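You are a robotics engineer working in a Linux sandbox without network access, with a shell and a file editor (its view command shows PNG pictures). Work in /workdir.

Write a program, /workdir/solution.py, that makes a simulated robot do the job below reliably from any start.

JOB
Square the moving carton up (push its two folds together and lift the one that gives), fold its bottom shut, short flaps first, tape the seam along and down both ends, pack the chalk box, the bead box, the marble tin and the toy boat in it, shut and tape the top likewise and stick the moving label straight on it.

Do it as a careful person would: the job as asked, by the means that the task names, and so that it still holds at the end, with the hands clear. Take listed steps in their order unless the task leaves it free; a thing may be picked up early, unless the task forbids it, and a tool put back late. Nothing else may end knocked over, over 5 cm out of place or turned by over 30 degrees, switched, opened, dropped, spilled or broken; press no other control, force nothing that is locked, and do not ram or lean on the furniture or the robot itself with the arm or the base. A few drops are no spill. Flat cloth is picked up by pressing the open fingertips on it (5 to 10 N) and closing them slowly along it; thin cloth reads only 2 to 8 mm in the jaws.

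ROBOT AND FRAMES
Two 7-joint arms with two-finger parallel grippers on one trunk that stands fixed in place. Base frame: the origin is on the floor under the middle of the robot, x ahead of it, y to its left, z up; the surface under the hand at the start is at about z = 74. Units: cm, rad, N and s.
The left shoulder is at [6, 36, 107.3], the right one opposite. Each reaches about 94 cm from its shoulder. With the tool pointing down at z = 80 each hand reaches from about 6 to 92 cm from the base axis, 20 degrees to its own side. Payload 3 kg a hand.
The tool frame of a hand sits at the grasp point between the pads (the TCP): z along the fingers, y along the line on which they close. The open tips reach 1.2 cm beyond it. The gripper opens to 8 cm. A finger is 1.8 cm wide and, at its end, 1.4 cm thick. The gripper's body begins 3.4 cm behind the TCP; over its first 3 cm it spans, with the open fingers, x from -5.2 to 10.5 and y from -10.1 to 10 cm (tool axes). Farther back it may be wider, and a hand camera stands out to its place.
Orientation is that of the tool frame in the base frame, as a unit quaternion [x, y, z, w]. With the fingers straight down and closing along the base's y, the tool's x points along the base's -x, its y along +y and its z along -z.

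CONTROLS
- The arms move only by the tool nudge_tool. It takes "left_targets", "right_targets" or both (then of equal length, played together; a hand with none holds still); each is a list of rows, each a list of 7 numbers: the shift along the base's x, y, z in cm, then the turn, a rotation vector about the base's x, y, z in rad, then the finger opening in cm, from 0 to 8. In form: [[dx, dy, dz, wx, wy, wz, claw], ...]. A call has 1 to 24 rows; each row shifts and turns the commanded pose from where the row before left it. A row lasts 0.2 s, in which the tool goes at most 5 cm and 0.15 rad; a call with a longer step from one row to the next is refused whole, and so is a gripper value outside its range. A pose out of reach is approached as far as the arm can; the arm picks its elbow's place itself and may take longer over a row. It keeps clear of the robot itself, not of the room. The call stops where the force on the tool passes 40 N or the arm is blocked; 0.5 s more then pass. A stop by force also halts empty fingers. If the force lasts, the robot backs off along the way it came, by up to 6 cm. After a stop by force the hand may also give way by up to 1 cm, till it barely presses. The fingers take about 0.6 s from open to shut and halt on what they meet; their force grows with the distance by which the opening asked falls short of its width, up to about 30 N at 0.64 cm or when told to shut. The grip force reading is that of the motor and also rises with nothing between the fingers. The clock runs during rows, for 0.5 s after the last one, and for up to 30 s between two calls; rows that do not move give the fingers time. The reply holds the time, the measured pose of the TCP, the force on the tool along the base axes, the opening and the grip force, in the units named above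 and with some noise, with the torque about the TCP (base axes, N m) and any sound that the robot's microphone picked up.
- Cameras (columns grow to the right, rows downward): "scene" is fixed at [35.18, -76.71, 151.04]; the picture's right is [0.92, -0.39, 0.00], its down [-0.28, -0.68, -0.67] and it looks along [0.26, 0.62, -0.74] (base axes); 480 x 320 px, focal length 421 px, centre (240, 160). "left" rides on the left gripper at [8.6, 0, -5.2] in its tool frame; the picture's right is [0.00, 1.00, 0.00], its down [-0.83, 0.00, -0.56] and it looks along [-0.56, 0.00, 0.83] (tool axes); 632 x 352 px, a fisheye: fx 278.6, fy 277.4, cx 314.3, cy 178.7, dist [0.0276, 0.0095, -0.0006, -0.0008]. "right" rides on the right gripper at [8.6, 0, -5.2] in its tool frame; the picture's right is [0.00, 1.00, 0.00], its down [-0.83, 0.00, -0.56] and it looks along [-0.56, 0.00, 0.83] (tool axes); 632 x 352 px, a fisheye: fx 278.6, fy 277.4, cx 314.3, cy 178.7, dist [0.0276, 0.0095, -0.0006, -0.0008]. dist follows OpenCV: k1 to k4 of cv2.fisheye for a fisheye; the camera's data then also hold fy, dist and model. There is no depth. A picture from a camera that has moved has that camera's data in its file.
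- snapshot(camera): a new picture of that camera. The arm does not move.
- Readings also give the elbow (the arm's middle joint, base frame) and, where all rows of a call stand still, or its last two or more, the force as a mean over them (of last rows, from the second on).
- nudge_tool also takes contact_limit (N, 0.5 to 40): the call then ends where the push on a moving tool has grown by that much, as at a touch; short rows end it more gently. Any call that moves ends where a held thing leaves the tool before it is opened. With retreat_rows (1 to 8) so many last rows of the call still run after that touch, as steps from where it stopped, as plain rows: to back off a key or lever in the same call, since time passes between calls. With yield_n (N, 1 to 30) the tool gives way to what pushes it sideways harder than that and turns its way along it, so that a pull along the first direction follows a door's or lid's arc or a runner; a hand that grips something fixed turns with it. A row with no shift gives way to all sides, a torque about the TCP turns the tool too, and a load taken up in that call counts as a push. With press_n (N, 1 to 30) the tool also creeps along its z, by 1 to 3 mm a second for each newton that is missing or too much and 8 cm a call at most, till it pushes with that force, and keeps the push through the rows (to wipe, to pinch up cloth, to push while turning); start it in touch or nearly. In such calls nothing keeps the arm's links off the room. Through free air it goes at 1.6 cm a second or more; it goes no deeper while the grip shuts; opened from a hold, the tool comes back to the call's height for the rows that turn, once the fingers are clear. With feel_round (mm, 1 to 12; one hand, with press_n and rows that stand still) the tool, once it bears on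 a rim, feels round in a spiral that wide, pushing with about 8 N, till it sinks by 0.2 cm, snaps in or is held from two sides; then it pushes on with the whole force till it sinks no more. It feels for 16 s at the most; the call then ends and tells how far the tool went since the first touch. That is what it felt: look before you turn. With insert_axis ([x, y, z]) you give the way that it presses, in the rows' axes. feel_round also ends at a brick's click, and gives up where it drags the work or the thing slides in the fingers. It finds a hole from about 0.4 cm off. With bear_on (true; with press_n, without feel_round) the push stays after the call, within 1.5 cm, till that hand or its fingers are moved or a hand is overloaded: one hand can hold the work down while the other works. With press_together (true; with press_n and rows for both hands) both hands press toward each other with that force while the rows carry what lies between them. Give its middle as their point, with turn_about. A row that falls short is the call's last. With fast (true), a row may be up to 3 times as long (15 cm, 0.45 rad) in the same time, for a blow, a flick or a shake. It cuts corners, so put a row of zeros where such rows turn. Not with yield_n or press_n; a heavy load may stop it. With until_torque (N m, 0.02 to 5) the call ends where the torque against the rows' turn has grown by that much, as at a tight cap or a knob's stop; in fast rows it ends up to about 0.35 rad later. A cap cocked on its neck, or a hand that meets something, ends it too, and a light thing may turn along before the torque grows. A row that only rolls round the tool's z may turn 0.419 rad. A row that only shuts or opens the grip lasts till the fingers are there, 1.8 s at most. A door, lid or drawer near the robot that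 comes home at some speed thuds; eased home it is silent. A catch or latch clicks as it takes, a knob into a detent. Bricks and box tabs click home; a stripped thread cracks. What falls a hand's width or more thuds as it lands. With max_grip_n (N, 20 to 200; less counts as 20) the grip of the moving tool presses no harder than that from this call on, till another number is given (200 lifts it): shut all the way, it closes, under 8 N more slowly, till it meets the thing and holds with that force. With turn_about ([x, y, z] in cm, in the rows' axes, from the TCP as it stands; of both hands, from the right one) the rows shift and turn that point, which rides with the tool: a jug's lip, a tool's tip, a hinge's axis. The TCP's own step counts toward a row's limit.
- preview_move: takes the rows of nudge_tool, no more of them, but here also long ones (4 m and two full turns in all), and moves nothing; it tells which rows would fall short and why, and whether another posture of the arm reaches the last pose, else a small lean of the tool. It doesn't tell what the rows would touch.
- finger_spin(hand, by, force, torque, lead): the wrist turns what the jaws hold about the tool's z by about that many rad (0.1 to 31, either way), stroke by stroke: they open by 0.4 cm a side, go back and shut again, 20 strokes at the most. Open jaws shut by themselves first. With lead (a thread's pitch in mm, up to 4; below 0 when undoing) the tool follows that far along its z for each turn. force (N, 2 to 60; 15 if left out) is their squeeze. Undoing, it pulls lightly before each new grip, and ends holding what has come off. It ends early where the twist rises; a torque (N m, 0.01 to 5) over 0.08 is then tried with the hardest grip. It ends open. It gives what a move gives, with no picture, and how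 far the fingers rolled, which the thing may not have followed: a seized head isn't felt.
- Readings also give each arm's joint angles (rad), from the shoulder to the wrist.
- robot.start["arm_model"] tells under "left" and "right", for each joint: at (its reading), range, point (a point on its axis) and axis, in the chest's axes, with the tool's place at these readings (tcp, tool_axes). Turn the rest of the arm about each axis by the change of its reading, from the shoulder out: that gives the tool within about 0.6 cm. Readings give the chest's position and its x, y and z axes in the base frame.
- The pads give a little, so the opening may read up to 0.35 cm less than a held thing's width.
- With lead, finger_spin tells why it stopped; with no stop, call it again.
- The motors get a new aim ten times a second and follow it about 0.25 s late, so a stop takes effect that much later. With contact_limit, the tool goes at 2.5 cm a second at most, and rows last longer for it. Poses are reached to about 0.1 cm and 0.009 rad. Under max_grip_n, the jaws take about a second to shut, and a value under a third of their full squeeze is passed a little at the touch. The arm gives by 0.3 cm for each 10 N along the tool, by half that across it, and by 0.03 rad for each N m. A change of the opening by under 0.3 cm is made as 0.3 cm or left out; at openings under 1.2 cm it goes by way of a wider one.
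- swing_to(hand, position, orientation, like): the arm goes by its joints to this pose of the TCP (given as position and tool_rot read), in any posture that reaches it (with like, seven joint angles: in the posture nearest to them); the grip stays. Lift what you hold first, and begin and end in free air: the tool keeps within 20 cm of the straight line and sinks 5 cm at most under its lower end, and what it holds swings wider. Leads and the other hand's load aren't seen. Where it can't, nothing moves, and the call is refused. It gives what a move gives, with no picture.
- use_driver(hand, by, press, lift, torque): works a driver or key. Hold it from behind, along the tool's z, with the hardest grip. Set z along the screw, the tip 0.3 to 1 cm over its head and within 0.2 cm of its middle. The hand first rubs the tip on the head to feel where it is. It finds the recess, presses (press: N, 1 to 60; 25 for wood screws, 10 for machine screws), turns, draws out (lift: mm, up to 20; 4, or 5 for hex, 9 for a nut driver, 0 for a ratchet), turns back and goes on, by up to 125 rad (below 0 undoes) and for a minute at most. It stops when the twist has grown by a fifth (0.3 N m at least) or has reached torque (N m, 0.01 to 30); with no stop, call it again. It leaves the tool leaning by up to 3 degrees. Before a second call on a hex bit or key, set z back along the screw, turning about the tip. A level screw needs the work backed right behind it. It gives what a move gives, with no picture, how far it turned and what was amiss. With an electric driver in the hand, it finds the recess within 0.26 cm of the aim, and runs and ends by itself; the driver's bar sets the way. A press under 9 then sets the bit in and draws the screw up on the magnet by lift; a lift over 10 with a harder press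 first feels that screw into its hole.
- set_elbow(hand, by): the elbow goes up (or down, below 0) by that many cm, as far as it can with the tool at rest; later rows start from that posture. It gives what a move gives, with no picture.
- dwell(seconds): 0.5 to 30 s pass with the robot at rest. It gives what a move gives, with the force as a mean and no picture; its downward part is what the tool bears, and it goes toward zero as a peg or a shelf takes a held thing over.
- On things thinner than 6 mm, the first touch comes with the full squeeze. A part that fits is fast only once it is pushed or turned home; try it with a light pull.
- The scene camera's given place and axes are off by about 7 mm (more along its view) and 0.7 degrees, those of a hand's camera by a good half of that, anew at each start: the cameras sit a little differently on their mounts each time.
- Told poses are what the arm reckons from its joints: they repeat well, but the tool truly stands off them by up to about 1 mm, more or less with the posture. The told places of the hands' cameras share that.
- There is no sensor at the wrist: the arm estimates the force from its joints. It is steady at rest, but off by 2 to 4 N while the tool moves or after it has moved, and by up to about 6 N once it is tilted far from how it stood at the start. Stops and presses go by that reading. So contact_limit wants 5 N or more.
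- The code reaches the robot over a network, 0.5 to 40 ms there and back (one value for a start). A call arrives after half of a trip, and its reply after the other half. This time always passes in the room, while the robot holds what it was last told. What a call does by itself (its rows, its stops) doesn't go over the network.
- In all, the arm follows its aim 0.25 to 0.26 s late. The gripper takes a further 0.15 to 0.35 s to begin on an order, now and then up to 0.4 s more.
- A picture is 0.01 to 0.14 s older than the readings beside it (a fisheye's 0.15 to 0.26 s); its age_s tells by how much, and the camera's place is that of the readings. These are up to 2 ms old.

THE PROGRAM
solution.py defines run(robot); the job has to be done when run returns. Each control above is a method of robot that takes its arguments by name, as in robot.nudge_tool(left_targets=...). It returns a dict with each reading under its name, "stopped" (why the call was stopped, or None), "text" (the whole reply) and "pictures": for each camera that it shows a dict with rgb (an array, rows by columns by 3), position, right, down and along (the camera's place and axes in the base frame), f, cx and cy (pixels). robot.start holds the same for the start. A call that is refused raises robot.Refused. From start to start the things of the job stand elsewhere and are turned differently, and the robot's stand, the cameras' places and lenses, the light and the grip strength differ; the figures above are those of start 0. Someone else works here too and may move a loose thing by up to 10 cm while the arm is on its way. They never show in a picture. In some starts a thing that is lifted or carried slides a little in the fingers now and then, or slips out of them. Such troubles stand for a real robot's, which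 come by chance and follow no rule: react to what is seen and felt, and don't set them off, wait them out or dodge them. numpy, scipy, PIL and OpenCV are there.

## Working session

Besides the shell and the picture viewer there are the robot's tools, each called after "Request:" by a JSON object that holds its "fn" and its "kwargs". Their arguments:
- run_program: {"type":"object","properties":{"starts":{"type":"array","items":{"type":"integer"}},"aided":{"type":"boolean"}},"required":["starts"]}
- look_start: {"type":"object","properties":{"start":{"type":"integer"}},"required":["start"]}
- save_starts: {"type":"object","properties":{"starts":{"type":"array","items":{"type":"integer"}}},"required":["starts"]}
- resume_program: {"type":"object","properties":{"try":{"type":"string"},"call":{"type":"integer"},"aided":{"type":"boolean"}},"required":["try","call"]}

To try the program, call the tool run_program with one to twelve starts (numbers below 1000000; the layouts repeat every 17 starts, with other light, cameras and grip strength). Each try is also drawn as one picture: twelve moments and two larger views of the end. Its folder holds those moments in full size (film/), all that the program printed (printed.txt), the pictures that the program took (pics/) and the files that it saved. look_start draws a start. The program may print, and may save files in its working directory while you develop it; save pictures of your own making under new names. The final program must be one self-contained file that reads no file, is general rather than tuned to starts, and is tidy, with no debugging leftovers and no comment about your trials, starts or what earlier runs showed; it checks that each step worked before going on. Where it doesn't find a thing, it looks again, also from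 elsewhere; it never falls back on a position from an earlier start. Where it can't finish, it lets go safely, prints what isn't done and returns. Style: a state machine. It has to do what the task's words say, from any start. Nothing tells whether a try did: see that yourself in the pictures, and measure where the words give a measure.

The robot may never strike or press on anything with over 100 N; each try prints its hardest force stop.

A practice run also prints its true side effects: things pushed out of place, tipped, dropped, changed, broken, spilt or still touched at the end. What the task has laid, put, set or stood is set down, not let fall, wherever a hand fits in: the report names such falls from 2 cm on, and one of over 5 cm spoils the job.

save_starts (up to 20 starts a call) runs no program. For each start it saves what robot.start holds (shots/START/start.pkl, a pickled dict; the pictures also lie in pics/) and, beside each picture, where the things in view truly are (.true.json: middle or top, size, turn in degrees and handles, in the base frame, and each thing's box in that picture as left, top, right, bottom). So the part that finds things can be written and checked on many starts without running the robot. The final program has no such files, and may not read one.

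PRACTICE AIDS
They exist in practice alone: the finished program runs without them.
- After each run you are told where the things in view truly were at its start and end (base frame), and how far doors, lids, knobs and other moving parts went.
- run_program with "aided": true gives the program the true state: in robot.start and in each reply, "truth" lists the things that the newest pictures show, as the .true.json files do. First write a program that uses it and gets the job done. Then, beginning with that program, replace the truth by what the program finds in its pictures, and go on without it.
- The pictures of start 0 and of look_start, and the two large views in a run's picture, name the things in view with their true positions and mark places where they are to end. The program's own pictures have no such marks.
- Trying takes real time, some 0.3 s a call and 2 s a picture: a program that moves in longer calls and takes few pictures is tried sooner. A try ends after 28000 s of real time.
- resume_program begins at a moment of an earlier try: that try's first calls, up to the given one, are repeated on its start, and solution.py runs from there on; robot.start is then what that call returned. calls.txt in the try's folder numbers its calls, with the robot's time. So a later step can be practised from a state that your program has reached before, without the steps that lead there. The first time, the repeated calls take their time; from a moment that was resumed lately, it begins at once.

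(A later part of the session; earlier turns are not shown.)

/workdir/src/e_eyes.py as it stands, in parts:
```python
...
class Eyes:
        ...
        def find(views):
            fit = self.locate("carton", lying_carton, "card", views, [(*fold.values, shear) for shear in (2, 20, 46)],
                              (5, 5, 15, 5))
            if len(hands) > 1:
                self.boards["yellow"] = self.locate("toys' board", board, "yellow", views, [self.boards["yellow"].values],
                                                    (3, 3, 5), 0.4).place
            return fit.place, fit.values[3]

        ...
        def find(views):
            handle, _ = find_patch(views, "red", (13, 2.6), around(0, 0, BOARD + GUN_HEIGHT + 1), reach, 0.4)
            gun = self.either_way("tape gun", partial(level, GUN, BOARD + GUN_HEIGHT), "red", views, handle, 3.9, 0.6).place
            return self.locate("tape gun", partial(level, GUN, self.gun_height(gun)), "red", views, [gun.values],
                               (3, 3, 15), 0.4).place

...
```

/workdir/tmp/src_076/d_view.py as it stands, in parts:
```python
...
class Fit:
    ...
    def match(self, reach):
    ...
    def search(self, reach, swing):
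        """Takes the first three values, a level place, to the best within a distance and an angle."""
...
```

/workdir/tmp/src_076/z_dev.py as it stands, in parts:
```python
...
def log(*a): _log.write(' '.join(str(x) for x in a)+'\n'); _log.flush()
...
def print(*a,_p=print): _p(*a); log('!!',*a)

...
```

View /workdir/tmp/m1.png

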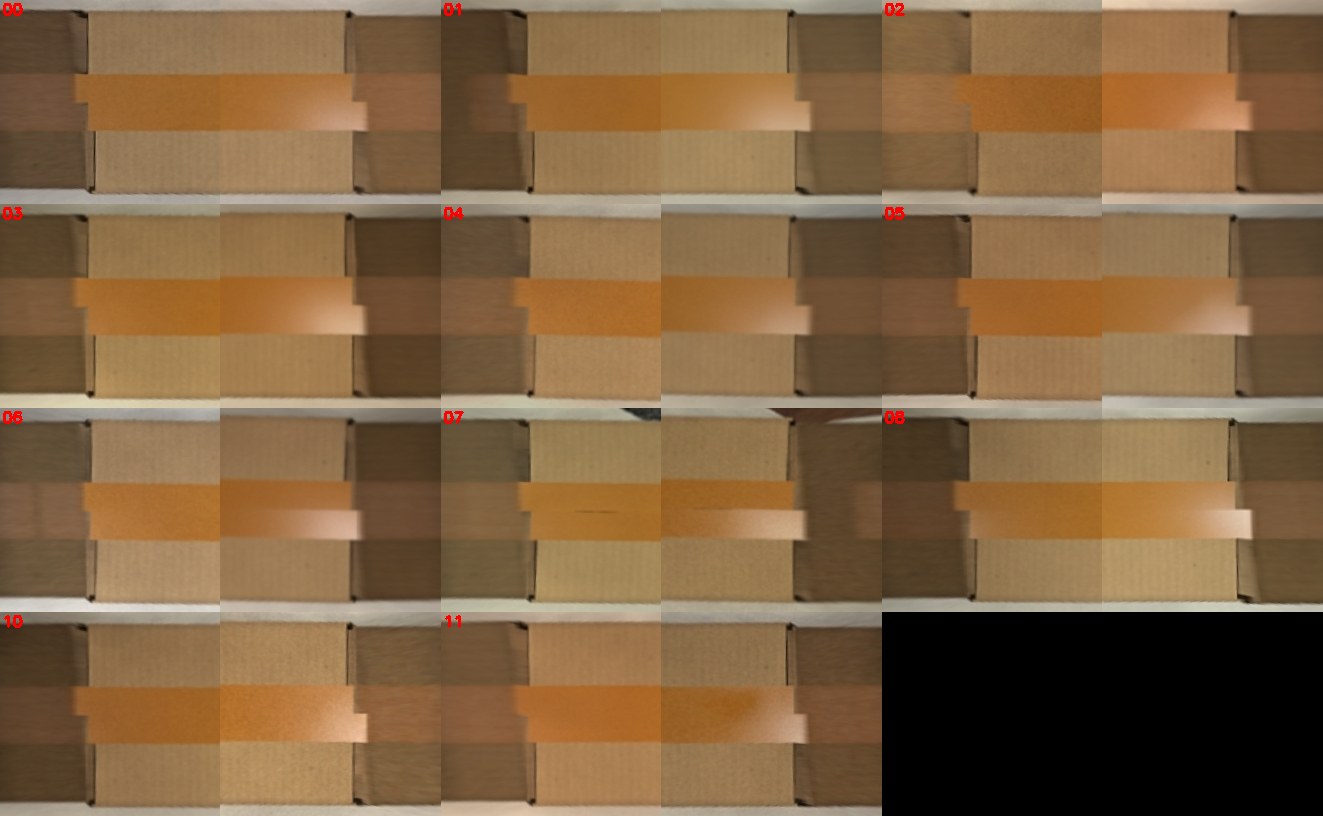

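```bash
cd /workdir; cat > tmp/t29.py <<'E'
import re,glob,sys
for d in sorted(glob.glob('runs/%s_start*'%sys.argv[1])):
    st='';out=[];cur=[]
    for l in open(d+'/log.txt').read().split('\n')+['== end']:
        if l.startswith('=='):
            if st=='tape' and len(cur)>10:
                Ls=[i for i,x in enumerate(cur) if re.match(r'#\d+ \d+s L\[',x)]; i=Ls[2]
                out[-1]+=' || '+re.search(r'L\[.*?\] F\[[^]]*\]',cur[i]).group(0)
            if st=='hold_shut':
                A=[x for x in cur if x.startswith('   A')][-1]; fit=[x for x in cur if x.startswith('   fit')][-1]
                out.append(re.search(r'L\[.*?\] F\[[^]]*\]',[x for x in cur if ' L[' in x][-1]).group(0)+' '+' '.join(re.findall(r'[bf]tf=(\d+)',A))+' '+A[A.find('('):]+fit[6:30])
            st=l.split()[1]; cur=[]
        else: cur.append(l)
    if len(out)>1: print(d[-3:],out[1])
E
python3 tmp/t29.py 077; python3 tmp/t29.py 076; ls runs/077_start307/*hold_shut*png runs/077_start307/film
```

```text
300 L[53.7 -4.5 86.1] F[-2.6 0.0 10.1] 87 87 ([64.1, -7.0, 79.3], -60.0, 90) [57.4, -10.9, 74.8] [57.7 -11.1 120.4 92.9  || L[60.4 -2.5 86.0] F[0.8 1.4 9.0]
301 L[53.4 -2.1 86.2] F[-0.8 -1.5 7.3] 88 89 ([63.9, -4.5, 79.4], -59.0, 90) [57.3, -8.5, 74.9] [57.5 -8.8 120.9 92.6 9 || L[60.1 -0.1 86.0] F[-1.2 0.7 9.8]
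302 L[53.1 2.0 86.0] F[-2.4 2.0 10.8] 88 88 ([63.7, 0.7, 79.2], -55.0, 90) [57.4, -3.7, 74.8] [57.8 -4.4 125.0 93.0 8 || L[59.7 4.5 86.0] F[-3.0 3.1 12.8]
303 L[54.5 -4.5 86.0] F[-3.5 2.0 8.3] 86 86 ([65.0, -7.3, 79.2], -61.0, 90) [58.2, -10.9, 74.8] [58.3 -11.4 119.1 92.9  || L[61.0 -3.0 85.9] F[-2.7 3.2 10.7]
304 L[53.8 -0.2 86.1] F[-1.2 0.6 8.4] 88 87 ([64.4, -2.0, 79.2], -56.0, 90) [58.1, -6.3, 74.8] [58.5 -6.4 124.0 92.8 9 || L[60.5 2.2 86.0] F[-1.3 3.7 10.9]
305 L[52.5 9.3 86.1] F[-2.2 -2.7 7.3] 85 86 ([63.4, 8.8, 79.2], -49.0, 90) [57.6, 3.7, 74.8] [57.7 3.6 130.8 92.6 85 || L[58.9 12.5 85.9] F[-1.5 0.3 8.7]
306 L[53.5 -5.0 86.2] F[-2.7 -1.5 5.7] 82 84 ([64.0, -7.0, 79.2], -60.0, 90) [57.3, -10.8, 74.8] [57.5 -10.9 119.7 92.7  || L[59.8 -2.6 86.0] F[-3.5 1.2 10.5]
307 L[60.0 -4.2 86.4] F[-0.6 0.1 7.0] 80 80 ([70.3, -7.4, 79.3], -65.0, 90) [63.4, -10.7, 74.8] [63.7 -10.7 115.0 92.9  || L[67.1 -2.5 86.0] F[-1.5 -0.8 0.1]
308 L[53.0 2.3 86.2] F[-1.5 -0.2 6.4] 85 84 ([63.5, 0.6, 79.3], -55.0, 90) [57.2, -3.8, 74.8] [57.5 -4.2 125.6 93.4 8 || L[59.5 4.6 86.0] F[-0.8 -2.2 3.2]
310 L[53.6 3.8 86.1] F[-2.6 -0.1 8.3] 87 87 ([64.2, 2.8, 79.2], -52.0, 90) [58.2, -1.9, 74.8] [58.3 -2.3 127.7 92.8 8 || L[59.9 6.4 86.0] F[-2.3 3.0 10.9]
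311 L[53.4 -2.8 86.2] F[-1.7 3.9 9.8] 86 87 ([64.1, -4.9, 79.3], -58.0, 90) [57.6, -9.0, 74.8] [57.6 -9.1 121.8 92.5 8 || L[59.8 -0.7 86.0] F[-5.0 3.4 9.9]
205 L[59.9 -4.2 86.4] F[-0.8 1.3 8.0] 82 82 ([70.1, -7.1, 79.2], -64.0, 90) [63.2, -10.4, 74.8] [63.4 -10.7 115.6 92.9  || L[66.7 -2.3 86.0] F[0.3 1.4 4.2]
222 L[60.1 -3.2 86.1] F[-2.3 1.6 9.5] 87 87 ([70.5, -6.5, 79.2], -63.0, 90) [63.7, -10.0, 74.8] [64.0 -10.1 116.8 92.6  || L[67.0 -1.8 86.0] F[-3.2 1.9 12.8]
233 L[53.6 -2.1 86.1] F[-1.4 1.1 11.0] 88 87 ([64.9, -4.9, 79.2], -56.0, 90) [58.5, -9.2, 74.8] [58.8 -9.8 124.4 93.1 8 || L[60.7 -1.2 86.0] F[-2.5 3.5 11.5]
247 L[53.5 -3.4 86.3] F[-3.0 1.6 8.5] 85 90 ([64.6, -5.1, 79.8], -58.0, 92) [58.2, -9.1, 75.1] [58.1 -9.5 122.2 92.5 8 || L[60.3 -0.9 86.0] F[-1.3 3.2 6.8]
277 L[53.9 -3.5 86.2] F[-2.3 0.8 8.9] 84 85 ([64.6, -5.3, 79.2], -59.0, 90) [58.1, -9.3, 74.8] [58.3 -9.8 121.7 93.0 8 || L[60.6 -1.5 86.1] F[-0.4 2.5 7.8]
278 L[53.5 -0.8 86.2] F[-3.3 0.4 10.7] 87 86 ([64.6, -3.9, 79.2], -57.0, 90) False [58.2 -8.1 122.8 92.9 8 || L[60.4 0.4 86.0] F[-1.4 2.4 11.5]
282 L[53.1 5.5 86.2] F[-5.2 -1.0 9.8] 86 85 ([64.3, 3.6, 79.2], -51.0, 90) [58.4, -1.3, 74.8] [58.4 -1.3 129.1 92.9 8 || L[59.8 7.5 86.0] F[-3.6 1.7 7.0]
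289 L[54.1 -4.7 86.2] F[-2.3 -0.2 8.3] 83 82 ([64.5, -7.1, 79.2], -60.0, 90) [57.9, -11.0, 74.8] [58.1 -11.2 119.9 92.8  || L[60.7 -2.6 86.0] F[0.2 0.7 6.5]
299 L[53.9 5.3 86.3] F[-0.4 3.9 14.1] 90 90 ([64.6, 4.3, 79.6], -51.0, 90) False [59.0 -0.7 128.3 93.0 8 || L[60.2 8.0 86.0] F[-1.5 3.4 9.7]
t95 L[52.5 5.1 86.2] F[-3.2 -1.3 11.0] 86 87 ([63.4, 4.3, 79.2], -52.0, 90) [57.4, -0.5, 74.8] [57.5 -0.9 128.9 93.0 8 || L[58.6 7.9 86.0] F[-4.3 1.9 8.5]
runs/077_start307/133_hold_shut_r.png
runs/077_start307/404_hold_shut_r.png
runs/077_start307/487_hold_shut_r.png

runs/077_start307/film:
00_0s.png
01_38s.png
02_72s.png
03_98s.png
04_145s.png
05_206s.png
06_288s.png
07_405s.png
08_563s.png
09_663s.png
10_774s.png
11_862s.png
```

```bash
cd /workdir && ls && wc -l src/*.py && sed -n 330,520p src/p_job.py
```

```text
__pycache__
dev
pics
runs
shots
solution.py
src
start0
tmp
  149 src/a_geom.py
  129 src/b_kin.py
  191 src/c_arms.py
  345 src/d_view.py
  215 src/e_eyes.py
  713 src/p_job.py
   80 src/z_dev.py
 1822 total
        first = min(0, *self.flaps[1::2]) - 3
        fold = [at(angle) for angle in [*steps(first, 130, 9), 130, *steps(130, 70, 15)]]
        arms.enter(together([at(first, 2, 7), *fold]))
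        arms.move(together([at(first, 2, 3)]))
        self.confirm_box(HANDS)
        arms.move(together([at(first, 2), *fold]), step=1.5)
        arms.move(together([at(70, 5, 10)]))
        self.flaps[1::2] = FOLDED[1]
        return "check_open"

    def carry(self, first, way, last):
        """Clamps the carton by its end walls and takes it somewhere else; first and last are (place, height, roll)."""
        arms, near = self.arms, together([clamping(*first, -2.5, 16), clamping(*first, -3, 3), clamping(*first, -0.8)])
        arms.enter(near)
        arms.move({hand: near[hand][1:2] for hand in HANDS})
        self.confirm_box(HANDS)
        arms.move({hand: near[hand][2:] for hand in HANDS}, hold=2)
        free = arms.force(LEFT) - arms.force(RIGHT)
        for squeeze in (0.35, 0.5, 0.65, 0.8):
            arms.move(together([clamping(*first, squeeze)]), step=0.15, hold=2)
            if (arms.force(LEFT) - arms.force(RIGHT) - free) @ self.box.a / 2 > 11:
                break
        else:
            raise Trouble("the carton is not between the hands")
        arms.move(together([clamping(*stage, squeeze) for stage in way]), step=2, angle=0.1)
        arms.move(together([clamping(*last, squeeze), clamping(*last, -0.5)]), step=0.2)
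        self.box = last[0]
        arms.move(together([clamping(*last, -3, 3), clamping(*last, -6, 20)]), strict=False)

    def put_back(self):
        """Returns a carton that has been moved to the place where the arms can tape it."""
        box, work, height = self.box, self.work, 12.5 if self.bottom_up else 7.4
        self.carry((box, height, 180), [(box, height + 1, 180), (work, height + 1, 180)], (work, height, 180))
        return "check_open"

    def straddling(self, height, aside=0.0):
        """The left hand's pose with a finger on each long flap."""
        box = self.box
        return touching(box(8, aside, self.rim + CARD + height), leaning(box.a, 25), vec(0.9, 0, 1.2), 8)

    def fold_long(self):
        """The right hand holds the short flaps till the first long flap covers them; the left ends up holding all."""
        arms, box = self.arms, self.box
        flap = {LEFT: 2, RIGHT: 0}
        first = {hand: min(0, self.flaps[flap[hand]]) - 3 for hand in HANDS}

        def at(hand, angle):
            return folding(*self.crease(flap[hand], 6.5 * SIDE[hand]), angle, np.interp(angle, [0, 60, 100], [6.9, 6, 5.6]),
                           np.interp(angle, [0, 60], [0, 28]))

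        def beside(hand, height):
            return raised(at(hand, first[hand]), height * UP - 2 * SIDE[hand] * box.b)

        def holding(height):
            covered = self.flaps[flap[RIGHT]] > 10
            return beside(RIGHT, height) if covered else (box(0, 4.3, self.rim + 1.2 + height), leaning(box.b), 8)

        arms.enter({LEFT: [beside(LEFT, 7), at(LEFT, 0), at(LEFT, 92)], RIGHT: [holding(14), at(RIGHT, 92)]})
        arms.move({LEFT: [beside(LEFT, 3)], RIGHT: [holding(5)]})
        self.confirm_box(HANDS)
        arms.move({LEFT: [beside(LEFT, 0)], RIGHT: [holding(-0.5)]}, step=1.2)
        arms.move({LEFT: [at(LEFT, angle) for angle in steps(first[LEFT], 65, 9)]}, step=1.2)
        arms.move({RIGHT: [raised(arms.aim[RIGHT], 4 * UP + 1.5 * box.b), raised(holding(10), 4 * box.b),
                           beside(RIGHT, 8), beside(RIGHT, 0)]}, step=3)
        arms.move({LEFT: [at(LEFT, angle) for angle in steps(65, 94, 9)]}, step=1.2)
        arms.move({RIGHT: [at(RIGHT, angle) for angle in steps(first[RIGHT], 94, 9)]}, step=1.2, hold=2)
        arms.move({LEFT: [raised(arms.aim[LEFT], 4 * UP - 2 * box.b),
                          raised(arms.aim[LEFT], 13 * UP - 4 * box.b + 8 * box.a)]}, step=2.5)
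        return "hold_shut"

    def hold_shut(self):
        arms, self.flaps, self.taped = self.arms, vec(*SHUT), False
        arms.enter({LEFT: [self.straddling(13, -1.5), self.straddling(0)]}, TABLE + self.rim + 9)
        arms.move({LEFT: [self.straddling(7.5, -1.5)]})
        arms.move({LEFT: [self.straddling(3, -1.5), self.straddling(1)]}, step=1)
        arms.move({LEFT: [self.straddling(-0.4)]}, step=0.3)
        arms.move({RIGHT: [raised(arms.aim[RIGHT], 3 * UP), raised(arms.aim[RIGHT], 12 * UP - 6 * self.box.a)]},
                  strict=False)
        if not self.see_box([RIGHT], [(-24, 90), (90,)] * 2, leeway=3) or min(self.flaps) < 60:
            raise Trouble("the flaps are not held shut")
        return "take_gun"

    def take_gun(self):
        arms, eyes = self.arms, self.eyes
        if arms.load:
            return "return_gun"

        def grip(place, height=0.0):
            return (*compose(place.pose(eyes.gun_height(place) + height), GUN_GRIP), 7)

        gun = self.gun or Place(eyes.boards["brown"].x - 5, eyes.boards["brown"].y + 5, 0)
        if arms.lost is not None:
            gun = Place(*arms.lost[:2], gun.yaw)
        arms.enter({RIGHT: [grip(gun, 24), grip(gun)]})
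        gun = eyes.gun(gun, 26)
        arms.enter({RIGHT: [grip(gun, 24), grip(gun)]})
        posture = arms.joints(RIGHT)
        arms.move({RIGHT: [withdrawn(grip(gun), 9)]})
        gun = eyes.gun(gun, 20)
        arms.move({RIGHT: [withdrawn(grip(gun), 9), withdrawn(grip(gun), 5)]})
        arms.move({RIGHT: [grip(gun)]}, step=0.5, contact_limit=12)
        eyes.confirm("tape gun", [RIGHT], partial(level, GUN, eyes.gun_height(gun)), "red", gun.values)
        arms.grip({RIGHT: 0}, hold=3)
        if not 1.6 < arms.opening(RIGHT) < 2.8:
            raise Trouble("the tape gun's handle is not between the fingers")
        self.gun = gun if arms.lost is None else self.gun
        arms.load, arms.lost, self.held = RIGHT, None, inverse(GUN_GRIP)
        arms.move({RIGHT: [grip(gun, height)[:2] for height in (1, 4)]}, step=3)
        arms.glide(RIGHT, [grip(gun, height)[:2] for height in (13, 24)], posture)
        self.held = eyes.gun_in_hand()
        return "return_gun" if self.taped else "aim_gun"

    def rolling(self, a, z, tilt):
        """The right hand's pose with the roller over the seam at a height, the gun's handle tilted forward."""
        box = self.box
        axes = turn(box.b, tilt) @ np.column_stack([-UP, -box.a, box.b])
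        return compose((box(a, 0, self.rim + CARD + z) - axes @ ROLLER, axes), inverse(self.held))

    def seam_postures(self):
        """The right arm's postures before the first wall and where the roller comes down on the top."""
        lead, rest = (dense([self.rolling(*stage) for stage in stages], 2.5, 0.1) for stages in (
            [*BEFORE_WALL, *((-12.3, *stage) for stage in UP_WALL), *OVER_EDGE],
            [*((a, 1, tilt) for a, tilt in ALONG_SEAM), *ROUND_EDGE, (12.3, -TAB, 77), (12.4, -TAB, 30)]))
        path = joint_path(RIGHT, lead + rest)
        if path is None:
            raise Trouble("the right arm cannot follow the seam")
        return path[0], path[len(lead) - 1]

    def aim_gun(self):
        self.arms.route(RIGHT, self.seam_postures()[0], max(92, TABLE + self.rim + 4.3), GUN_POINTS)
        self.held = self.eyes.gun_in_hand()
        self.arms.move({RIGHT: [self.rolling(*stage) for stage in BEFORE_WALL[1:]]}, step=3, hold=3)
        return "tape"

    def tape(self):
        """One strip up the first end, along the seam and down the other end, while the left hand holds the carton.

        Once the tape has stuck there is no way back, so a move that ends early does not end the strip.
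        """
        arms, box, posture, self.taped = self.arms, self.box, self.seam_postures()[1], True

        def roll(stages, step=2.0):
            arms.move({RIGHT: [self.rolling(*stage) for stage in stages]}, step, 0.08, 2, False)

        def pressing(b, height):
            return touching(box(6, b, self.rim + CARD + height), leaning(-box.b, 28), vec(0.9, 0, 1.2), 6)

        a = BEFORE_WALL[-1][0] + arms.feel(RIGHT, box.a, 5.2, 2.25) + 0.15
        roll([(a, *stage) for stage in UP_WALL], 0.6)
        arms.glide(RIGHT, [self.rolling(*stage) for stage in OVER_EDGE], posture)
        z = 2 - arms.feel(RIGHT, -UP, 8.5, 2)
        roll([(a, z, tilt) for a, tilt in ALONG_SEAM[:2]], 1)
        arms.move({LEFT: [self.straddling(4), raised(self.straddling(4), 4 * box.a - 5 * box.b), raised(pressing(-11, 3), 2 * box.a)]})
        roll([(a, z, tilt) for a, tilt in ALONG_SEAM[2:]], 1)
        roll(ROUND_EDGE)
        arms.move({LEFT: [pressing(-6.7, 2), pressing(-6.7, 1)]}, strict=False)
        arms.move({LEFT: [pressing(-6.7, -0.6)]}, step=0.3, hold=2, strict=False)
        a, free = ROUND_EDGE[-1][0], [arms.force(RIGHT)]
        for most, z in ((2, -2.4), (0.75, -3.4), (0.5, -TAB)):
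            a -= arms.feel(RIGHT, -box.a, 4, most, free)
            roll([(a, z, 77)], 0.6)
        roll([(a + 0.4, -TAB, tilt) for tilt in (60, 45, 35, 28)])
        roll([(a + 4, -TAB, 28)], 1.5)
        arms.move({LEFT: [pressing(-8, 4), raised(pressing(-20, 10), 14 * box.a)],
                   RIGHT: [self.rolling(a + 4, z, 28) for z in (-TAB, 8)]}, strict=False)
        arms.move({RIGHT: [self.rolling(0, 9, 10)]}, strict=False)
        return "return_gun"

    def return_gun(self):
        arms = self.arms

        def above(height):
            return compose(self.gun.pose(self.eyes.gun_height(self.gun) + height), inverse(self.held))

        arms.enter({RIGHT: [above(22), above(0)]}, TABLE + self.rim + 4, GUN_POINTS)
        posture = arms.joints(RIGHT)
        with suppress(Trouble):
            self.held = self.eyes.gun_in_hand()
        arms.move({RIGHT: [above(3)]}, step=3)
        arms.move({RIGHT: [above(0.05)]}, step=0.4, strict=False, contact_limit=12)
        arms.load = None
        arms.grip({RIGHT: 7})
        arms.move({RIGHT: [withdrawn(arms.aim[RIGHT], 6)]})
        arms.glide(RIGHT, [above(15), above(24)], posture)
        gun = self.eyes.gun(self.gun, 20)
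        if not gun.near(self.gun, 3, 15):
            arms.lost = gun()
            raise Trouble("the tape gun is not back in its place")
        return "check_seam" if self.taped else "take_gun"

    def check_seam(self):
```

```bash
cd /workdir && cat src/c_arms.py
```

```text
# ---------------------------------------------------------------- moving the arms

class Arms:
    """Keeps the commanded poses and the newest readings, and turns lists of poses into rows."""

    def __init__(self, robot):
        self.robot = robot
        self.readings = dict(robot.start)
        self.load = self.lost = None        # the hand that carries something, and where something last slipped out
        self.aim = {hand: self.pose(hand) for hand in HANDS}
        self.claw = {hand: float(np.clip(self.opening(hand), 0, 8)) for hand in HANDS}

    def call(self, name, **arguments):
        reply = getattr(self.robot, name)(**arguments)
        self.readings.update(reply)
        if "left the tool" in str(reply.get("stopped")):
            self.aim = {hand: self.pose(hand) for hand in HANDS}
            self.load, self.lost = None, self.load and self.aim[self.load][0]
            raise Trouble("what was held has slipped out")
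        return reply

    def pose(self, hand):
        return (np.array(self.readings[hand + "_position"], float),
                Rotation.from_quat(self.readings[hand + "_tool_rot"]).as_matrix())

    def force(self, hand):
        return np.array(self.readings[hand + "_force"], float)

    def opening(self, hand):
        return float(self.readings[hand + "_opening"])

    def joints(self, hand):
        return np.array(self.readings[hand + "_joint angles"], float)

    def rows(self, ways, step, angle):
        """Rows for ways, each a list of (position, orientation[, opening]); their n-th poses are reached together."""
        out = {hand: [] for hand in ways}
        at = {hand: (*self.aim[hand], self.claw[hand]) for hand in ways}
        for i in range(max(map(len, ways.values()))):
            goal = {hand: (*way[i], at[hand][2])[:3] if i < len(way) else at[hand] for hand, way in ways.items()}
            legs = {hand: leg(at[hand], goal[hand]) for hand in ways}
            n = max(pieces(by, step, angle) for by in legs.values())
            for hand, by in legs.items():
                out[hand] += [[*map(float, by / n), float(goal[hand][2])]] * n
            at = goal
        return out

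    def move(self, ways, step=4.8, angle=0.145, hold=0, strict=True, **options):
        """Plays the ways. Returns whether they ran to their end; if strict, anything else is trouble."""
        rows = self.rows(ways, step, angle)
        rows = {hand: r + [[0.0] * 6 + r[-1][6:]] * hold for hand, r in rows.items()}
        for first in range(0, len(next(iter(rows.values()))), 24):
            part = {hand: r[first:first + 24] for hand, r in rows.items()}
            reply = self.call("nudge_tool", **{hand + "_targets": r for hand, r in part.items()}, **options)
            short = bool(reply["stopped"]) or "out of reach" in reply["text"]
            for hand, r in part.items():
                self.claw[hand] = r[-1][6]
                self.aim[hand] = self.pose(hand) if short else reduce(advanced, r, self.aim[hand])
            if short:
                if strict:
                    raise Trouble("a move ended early (%s)" % (reply["stopped"] or "out of reach"))
                return False
        return True

    def grip(self, openings, **options):
        return self.move({hand: [(*self.aim[hand], c)] for hand, c in openings.items()}, **options)

    def swing(self, hand, pose, like):
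        """Goes to a pose by the joints. Returns False if the arm finds no way there."""
        try:
            reply = self.call("swing_to", hand=hand, position=list(map(float, pose[0])), like=list(map(float, like)),
                              orientation=list(map(float, Rotation.from_matrix(pose[1]).as_quat())))
        except self.robot.Refused:
            return False
        self.aim[hand] = self.pose(hand)
        if reply["stopped"]:
            raise Trouble("the %s arm was stopped on its way" % hand)
        return True

    def route(self, hand, goal, floor, load=None):
        """Swings to a posture, by way of another one where that keeps the arm over the floor and off the other."""
        other = body_points(OTHER[hand], self.joints(OTHER[hand]))

        def cost(now, vias, wary):
            share = np.linspace(0, 1, 12)[:, None, None]
            points = body_points(hand, np.concatenate([now + share * (vias - now), vias + share * (goal - vias)]), load)
            apart = np.linalg.norm(points[..., None, :] - other, axis=-1).min(-1)
            room = np.stack([points[..., 2] - floor, apart - 16 - wary,
                             np.hypot(points[..., 0], points[..., 1]) - 22 - 2 * wary], -1)
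            lack = np.maximum(0, np.minimum(0, np.minimum(room[0], room[-1])) - room).max((0, 2, 3))
            travel = np.linalg.norm(np.diff(points[:, :, 0], axis=0), axis=-1).sum(0)
            return 4 * lack + np.linalg.norm(vias - now, axis=1) + np.linalg.norm(goal - vias, axis=1) + 0.03 * travel

        for attempt in range(6):
            now, dice = self.joints(hand), np.random.default_rng(attempt)
            via = middle = (now + goal) / 2
            for spread in (1.5, 0.8, 0.4):
                vias = via + dice.normal(size=(400, 7)) * np.linspace(0.1 * attempt, spread, 400)[:, None]
                vias = np.clip(vias, JOINT_LOW + 0.1, JOINT_HIGH - 0.1)
                via = vias[np.argmin(cost(now, vias, attempt))]
            direct = not attempt and np.ptp(cost(now, np.array([via, middle]), 0)) < 0.7
            way = stops(now, goal) if direct else stops(now, via) + stops(via, goal)
            if all(self.swing(hand, mirrored(hand, forward(q)[:2]), q) for q in way):
                return
            eased = np.clip(self.joints(hand), JOINT_LOW + 0.3, JOINT_HIGH - 0.3)
            self.move({hand: [(self.aim[hand][0] + UP, mirrored(hand, forward(eased)[:2])[1])]}, strict=False)
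        raise Trouble("the %s arm finds no way" % hand)

    def reaches(self, hand, poses):
        """Whether the joints let the arm follow some poses from here when it picks its elbow's place itself."""
        poses = [self.aim[hand], *(poses[round(i)] for i in np.linspace(0, len(poses) - 1, min(len(poses), 24)))]
        rows = [[*map(float, leg(first, second)), self.claw[hand]] for first, second in zip(poses, poses[1:])]
        try:
            text = self.call("preview_move", **{hand + "_targets": rows})["text"]
        except self.robot.Refused:
            return True
        return "at its end" not in text and "stretched" not in text

    def openings(self, hand, poses):
        """A few unlike postures from which to follow some poses, the best first. None stands for a plain move."""
        now, choices = self.joints(hand), postures(hand, poses[0])
        if not len(choices):
            raise Trouble("a place is out of the %s arm's reach" % hand)
        room, found = follow(hand, choices, poses)[0], []
        if follow(hand, now[None], [self.aim[hand], *poses])[0][0] >= min(0.15, room.max() - 0.05):
            found = [None] * self.reaches(hand, poses)
        score = np.minimum(room, 0.4) - 0.03 * np.abs(choices - now).sum(1)
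        for i in np.argsort(-score):
            if room[i] > min(0.05, room.max() - 0.1) and all(q is None or np.linalg.norm(q - choices[i]) > 0.9 for q in found):
                found.append(choices[i])
        return found[:3]

    def enter(self, plans, floor=98.0, load=None):
        """Takes each hand through free air to the first of its poses, in a posture that can follow the others."""
        def plainly(hands):
            if self.move({hand: plans[hand][:1] for hand in hands}, strict=False):
                return True
            if self.readings["stopped"]:
                raise Trouble("something is in the way of the arms")
            return False

        def parted(poses):
            room = max(0, 40 - np.linalg.norm(poses[LEFT][0] - poses[RIGHT][0])) / 2
            return {hand: raised(poses[hand], room * vec(0, SIDE[hand], 0.2)) for hand in HANDS}

        goals = {hand: self.openings(hand, poses) for hand, poses in plans.items()}
        if all(found[0] is None for found in goals.values()) and plainly(plans):
            return
        firsts = {hand: poses[:1] for hand, poses in plans.items()}
        if len(plans) > 1 and not self.load:
            self.move({hand: [pose] for hand, pose in parted(self.aim).items()}, strict=False)
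            plans = {hand: [pose, *plans[hand]] for hand, pose in parted({h: plans[h][0] for h in HANDS}).items()}
        for hand, poses in plans.items():
            for goal in self.openings(hand, poses):
                if goal is not None:
                    self.route(hand, goal, floor, load)
                if plainly([hand]) and (goal is None or len(poses) == 1 or self.reaches(hand, poses[1:])):
                    break
            if np.linalg.norm(self.pose(hand)[0] - poses[0][0]) > 1:
                raise Trouble("the %s arm does not get to its place" % hand)
        self.move(firsts)

    def glide(self, hand, poses, last):
        """Swings through poses while the posture changes evenly into the one given for the last of them."""
        first = self.joints(hand)
        for i, pose in enumerate(poses, 1):
            choices = postures(hand, pose, 400)
            apart = np.linalg.norm(choices - first - (last - first) * i / len(poses), axis=1)
            if not len(choices) or not self.swing(hand, pose, choices[np.argmin(apart)]):
                self.move({hand: [pose]}, step=2, angle=0.08)

    def feel(self, hand, direction, force, most, free=None):
        """Goes on in short steps till the hand presses with a force, or something gives. Returns how far it went.

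        The list free holds, and gathers, readings of the force without a touch.
        """
        free, gone, push = free or [self.force(hand)], 0.0, 0.0
        while gone < most:
            before, push = push, (np.median(free, 0) - self.force(hand)) @ direction
            if push > force or 0.75 * force < push < before + 0.3:
                break
            if push < force / 2:
                free.append(self.force(hand))
            self.move({hand: [raised(self.aim[hand], 0.25 * direction)]}, hold=2, strict=False)
            gone += 0.25
        return gone

    def picture(self, camera):
        return self.call("snapshot", camera=camera)["pictures"][camera]
```

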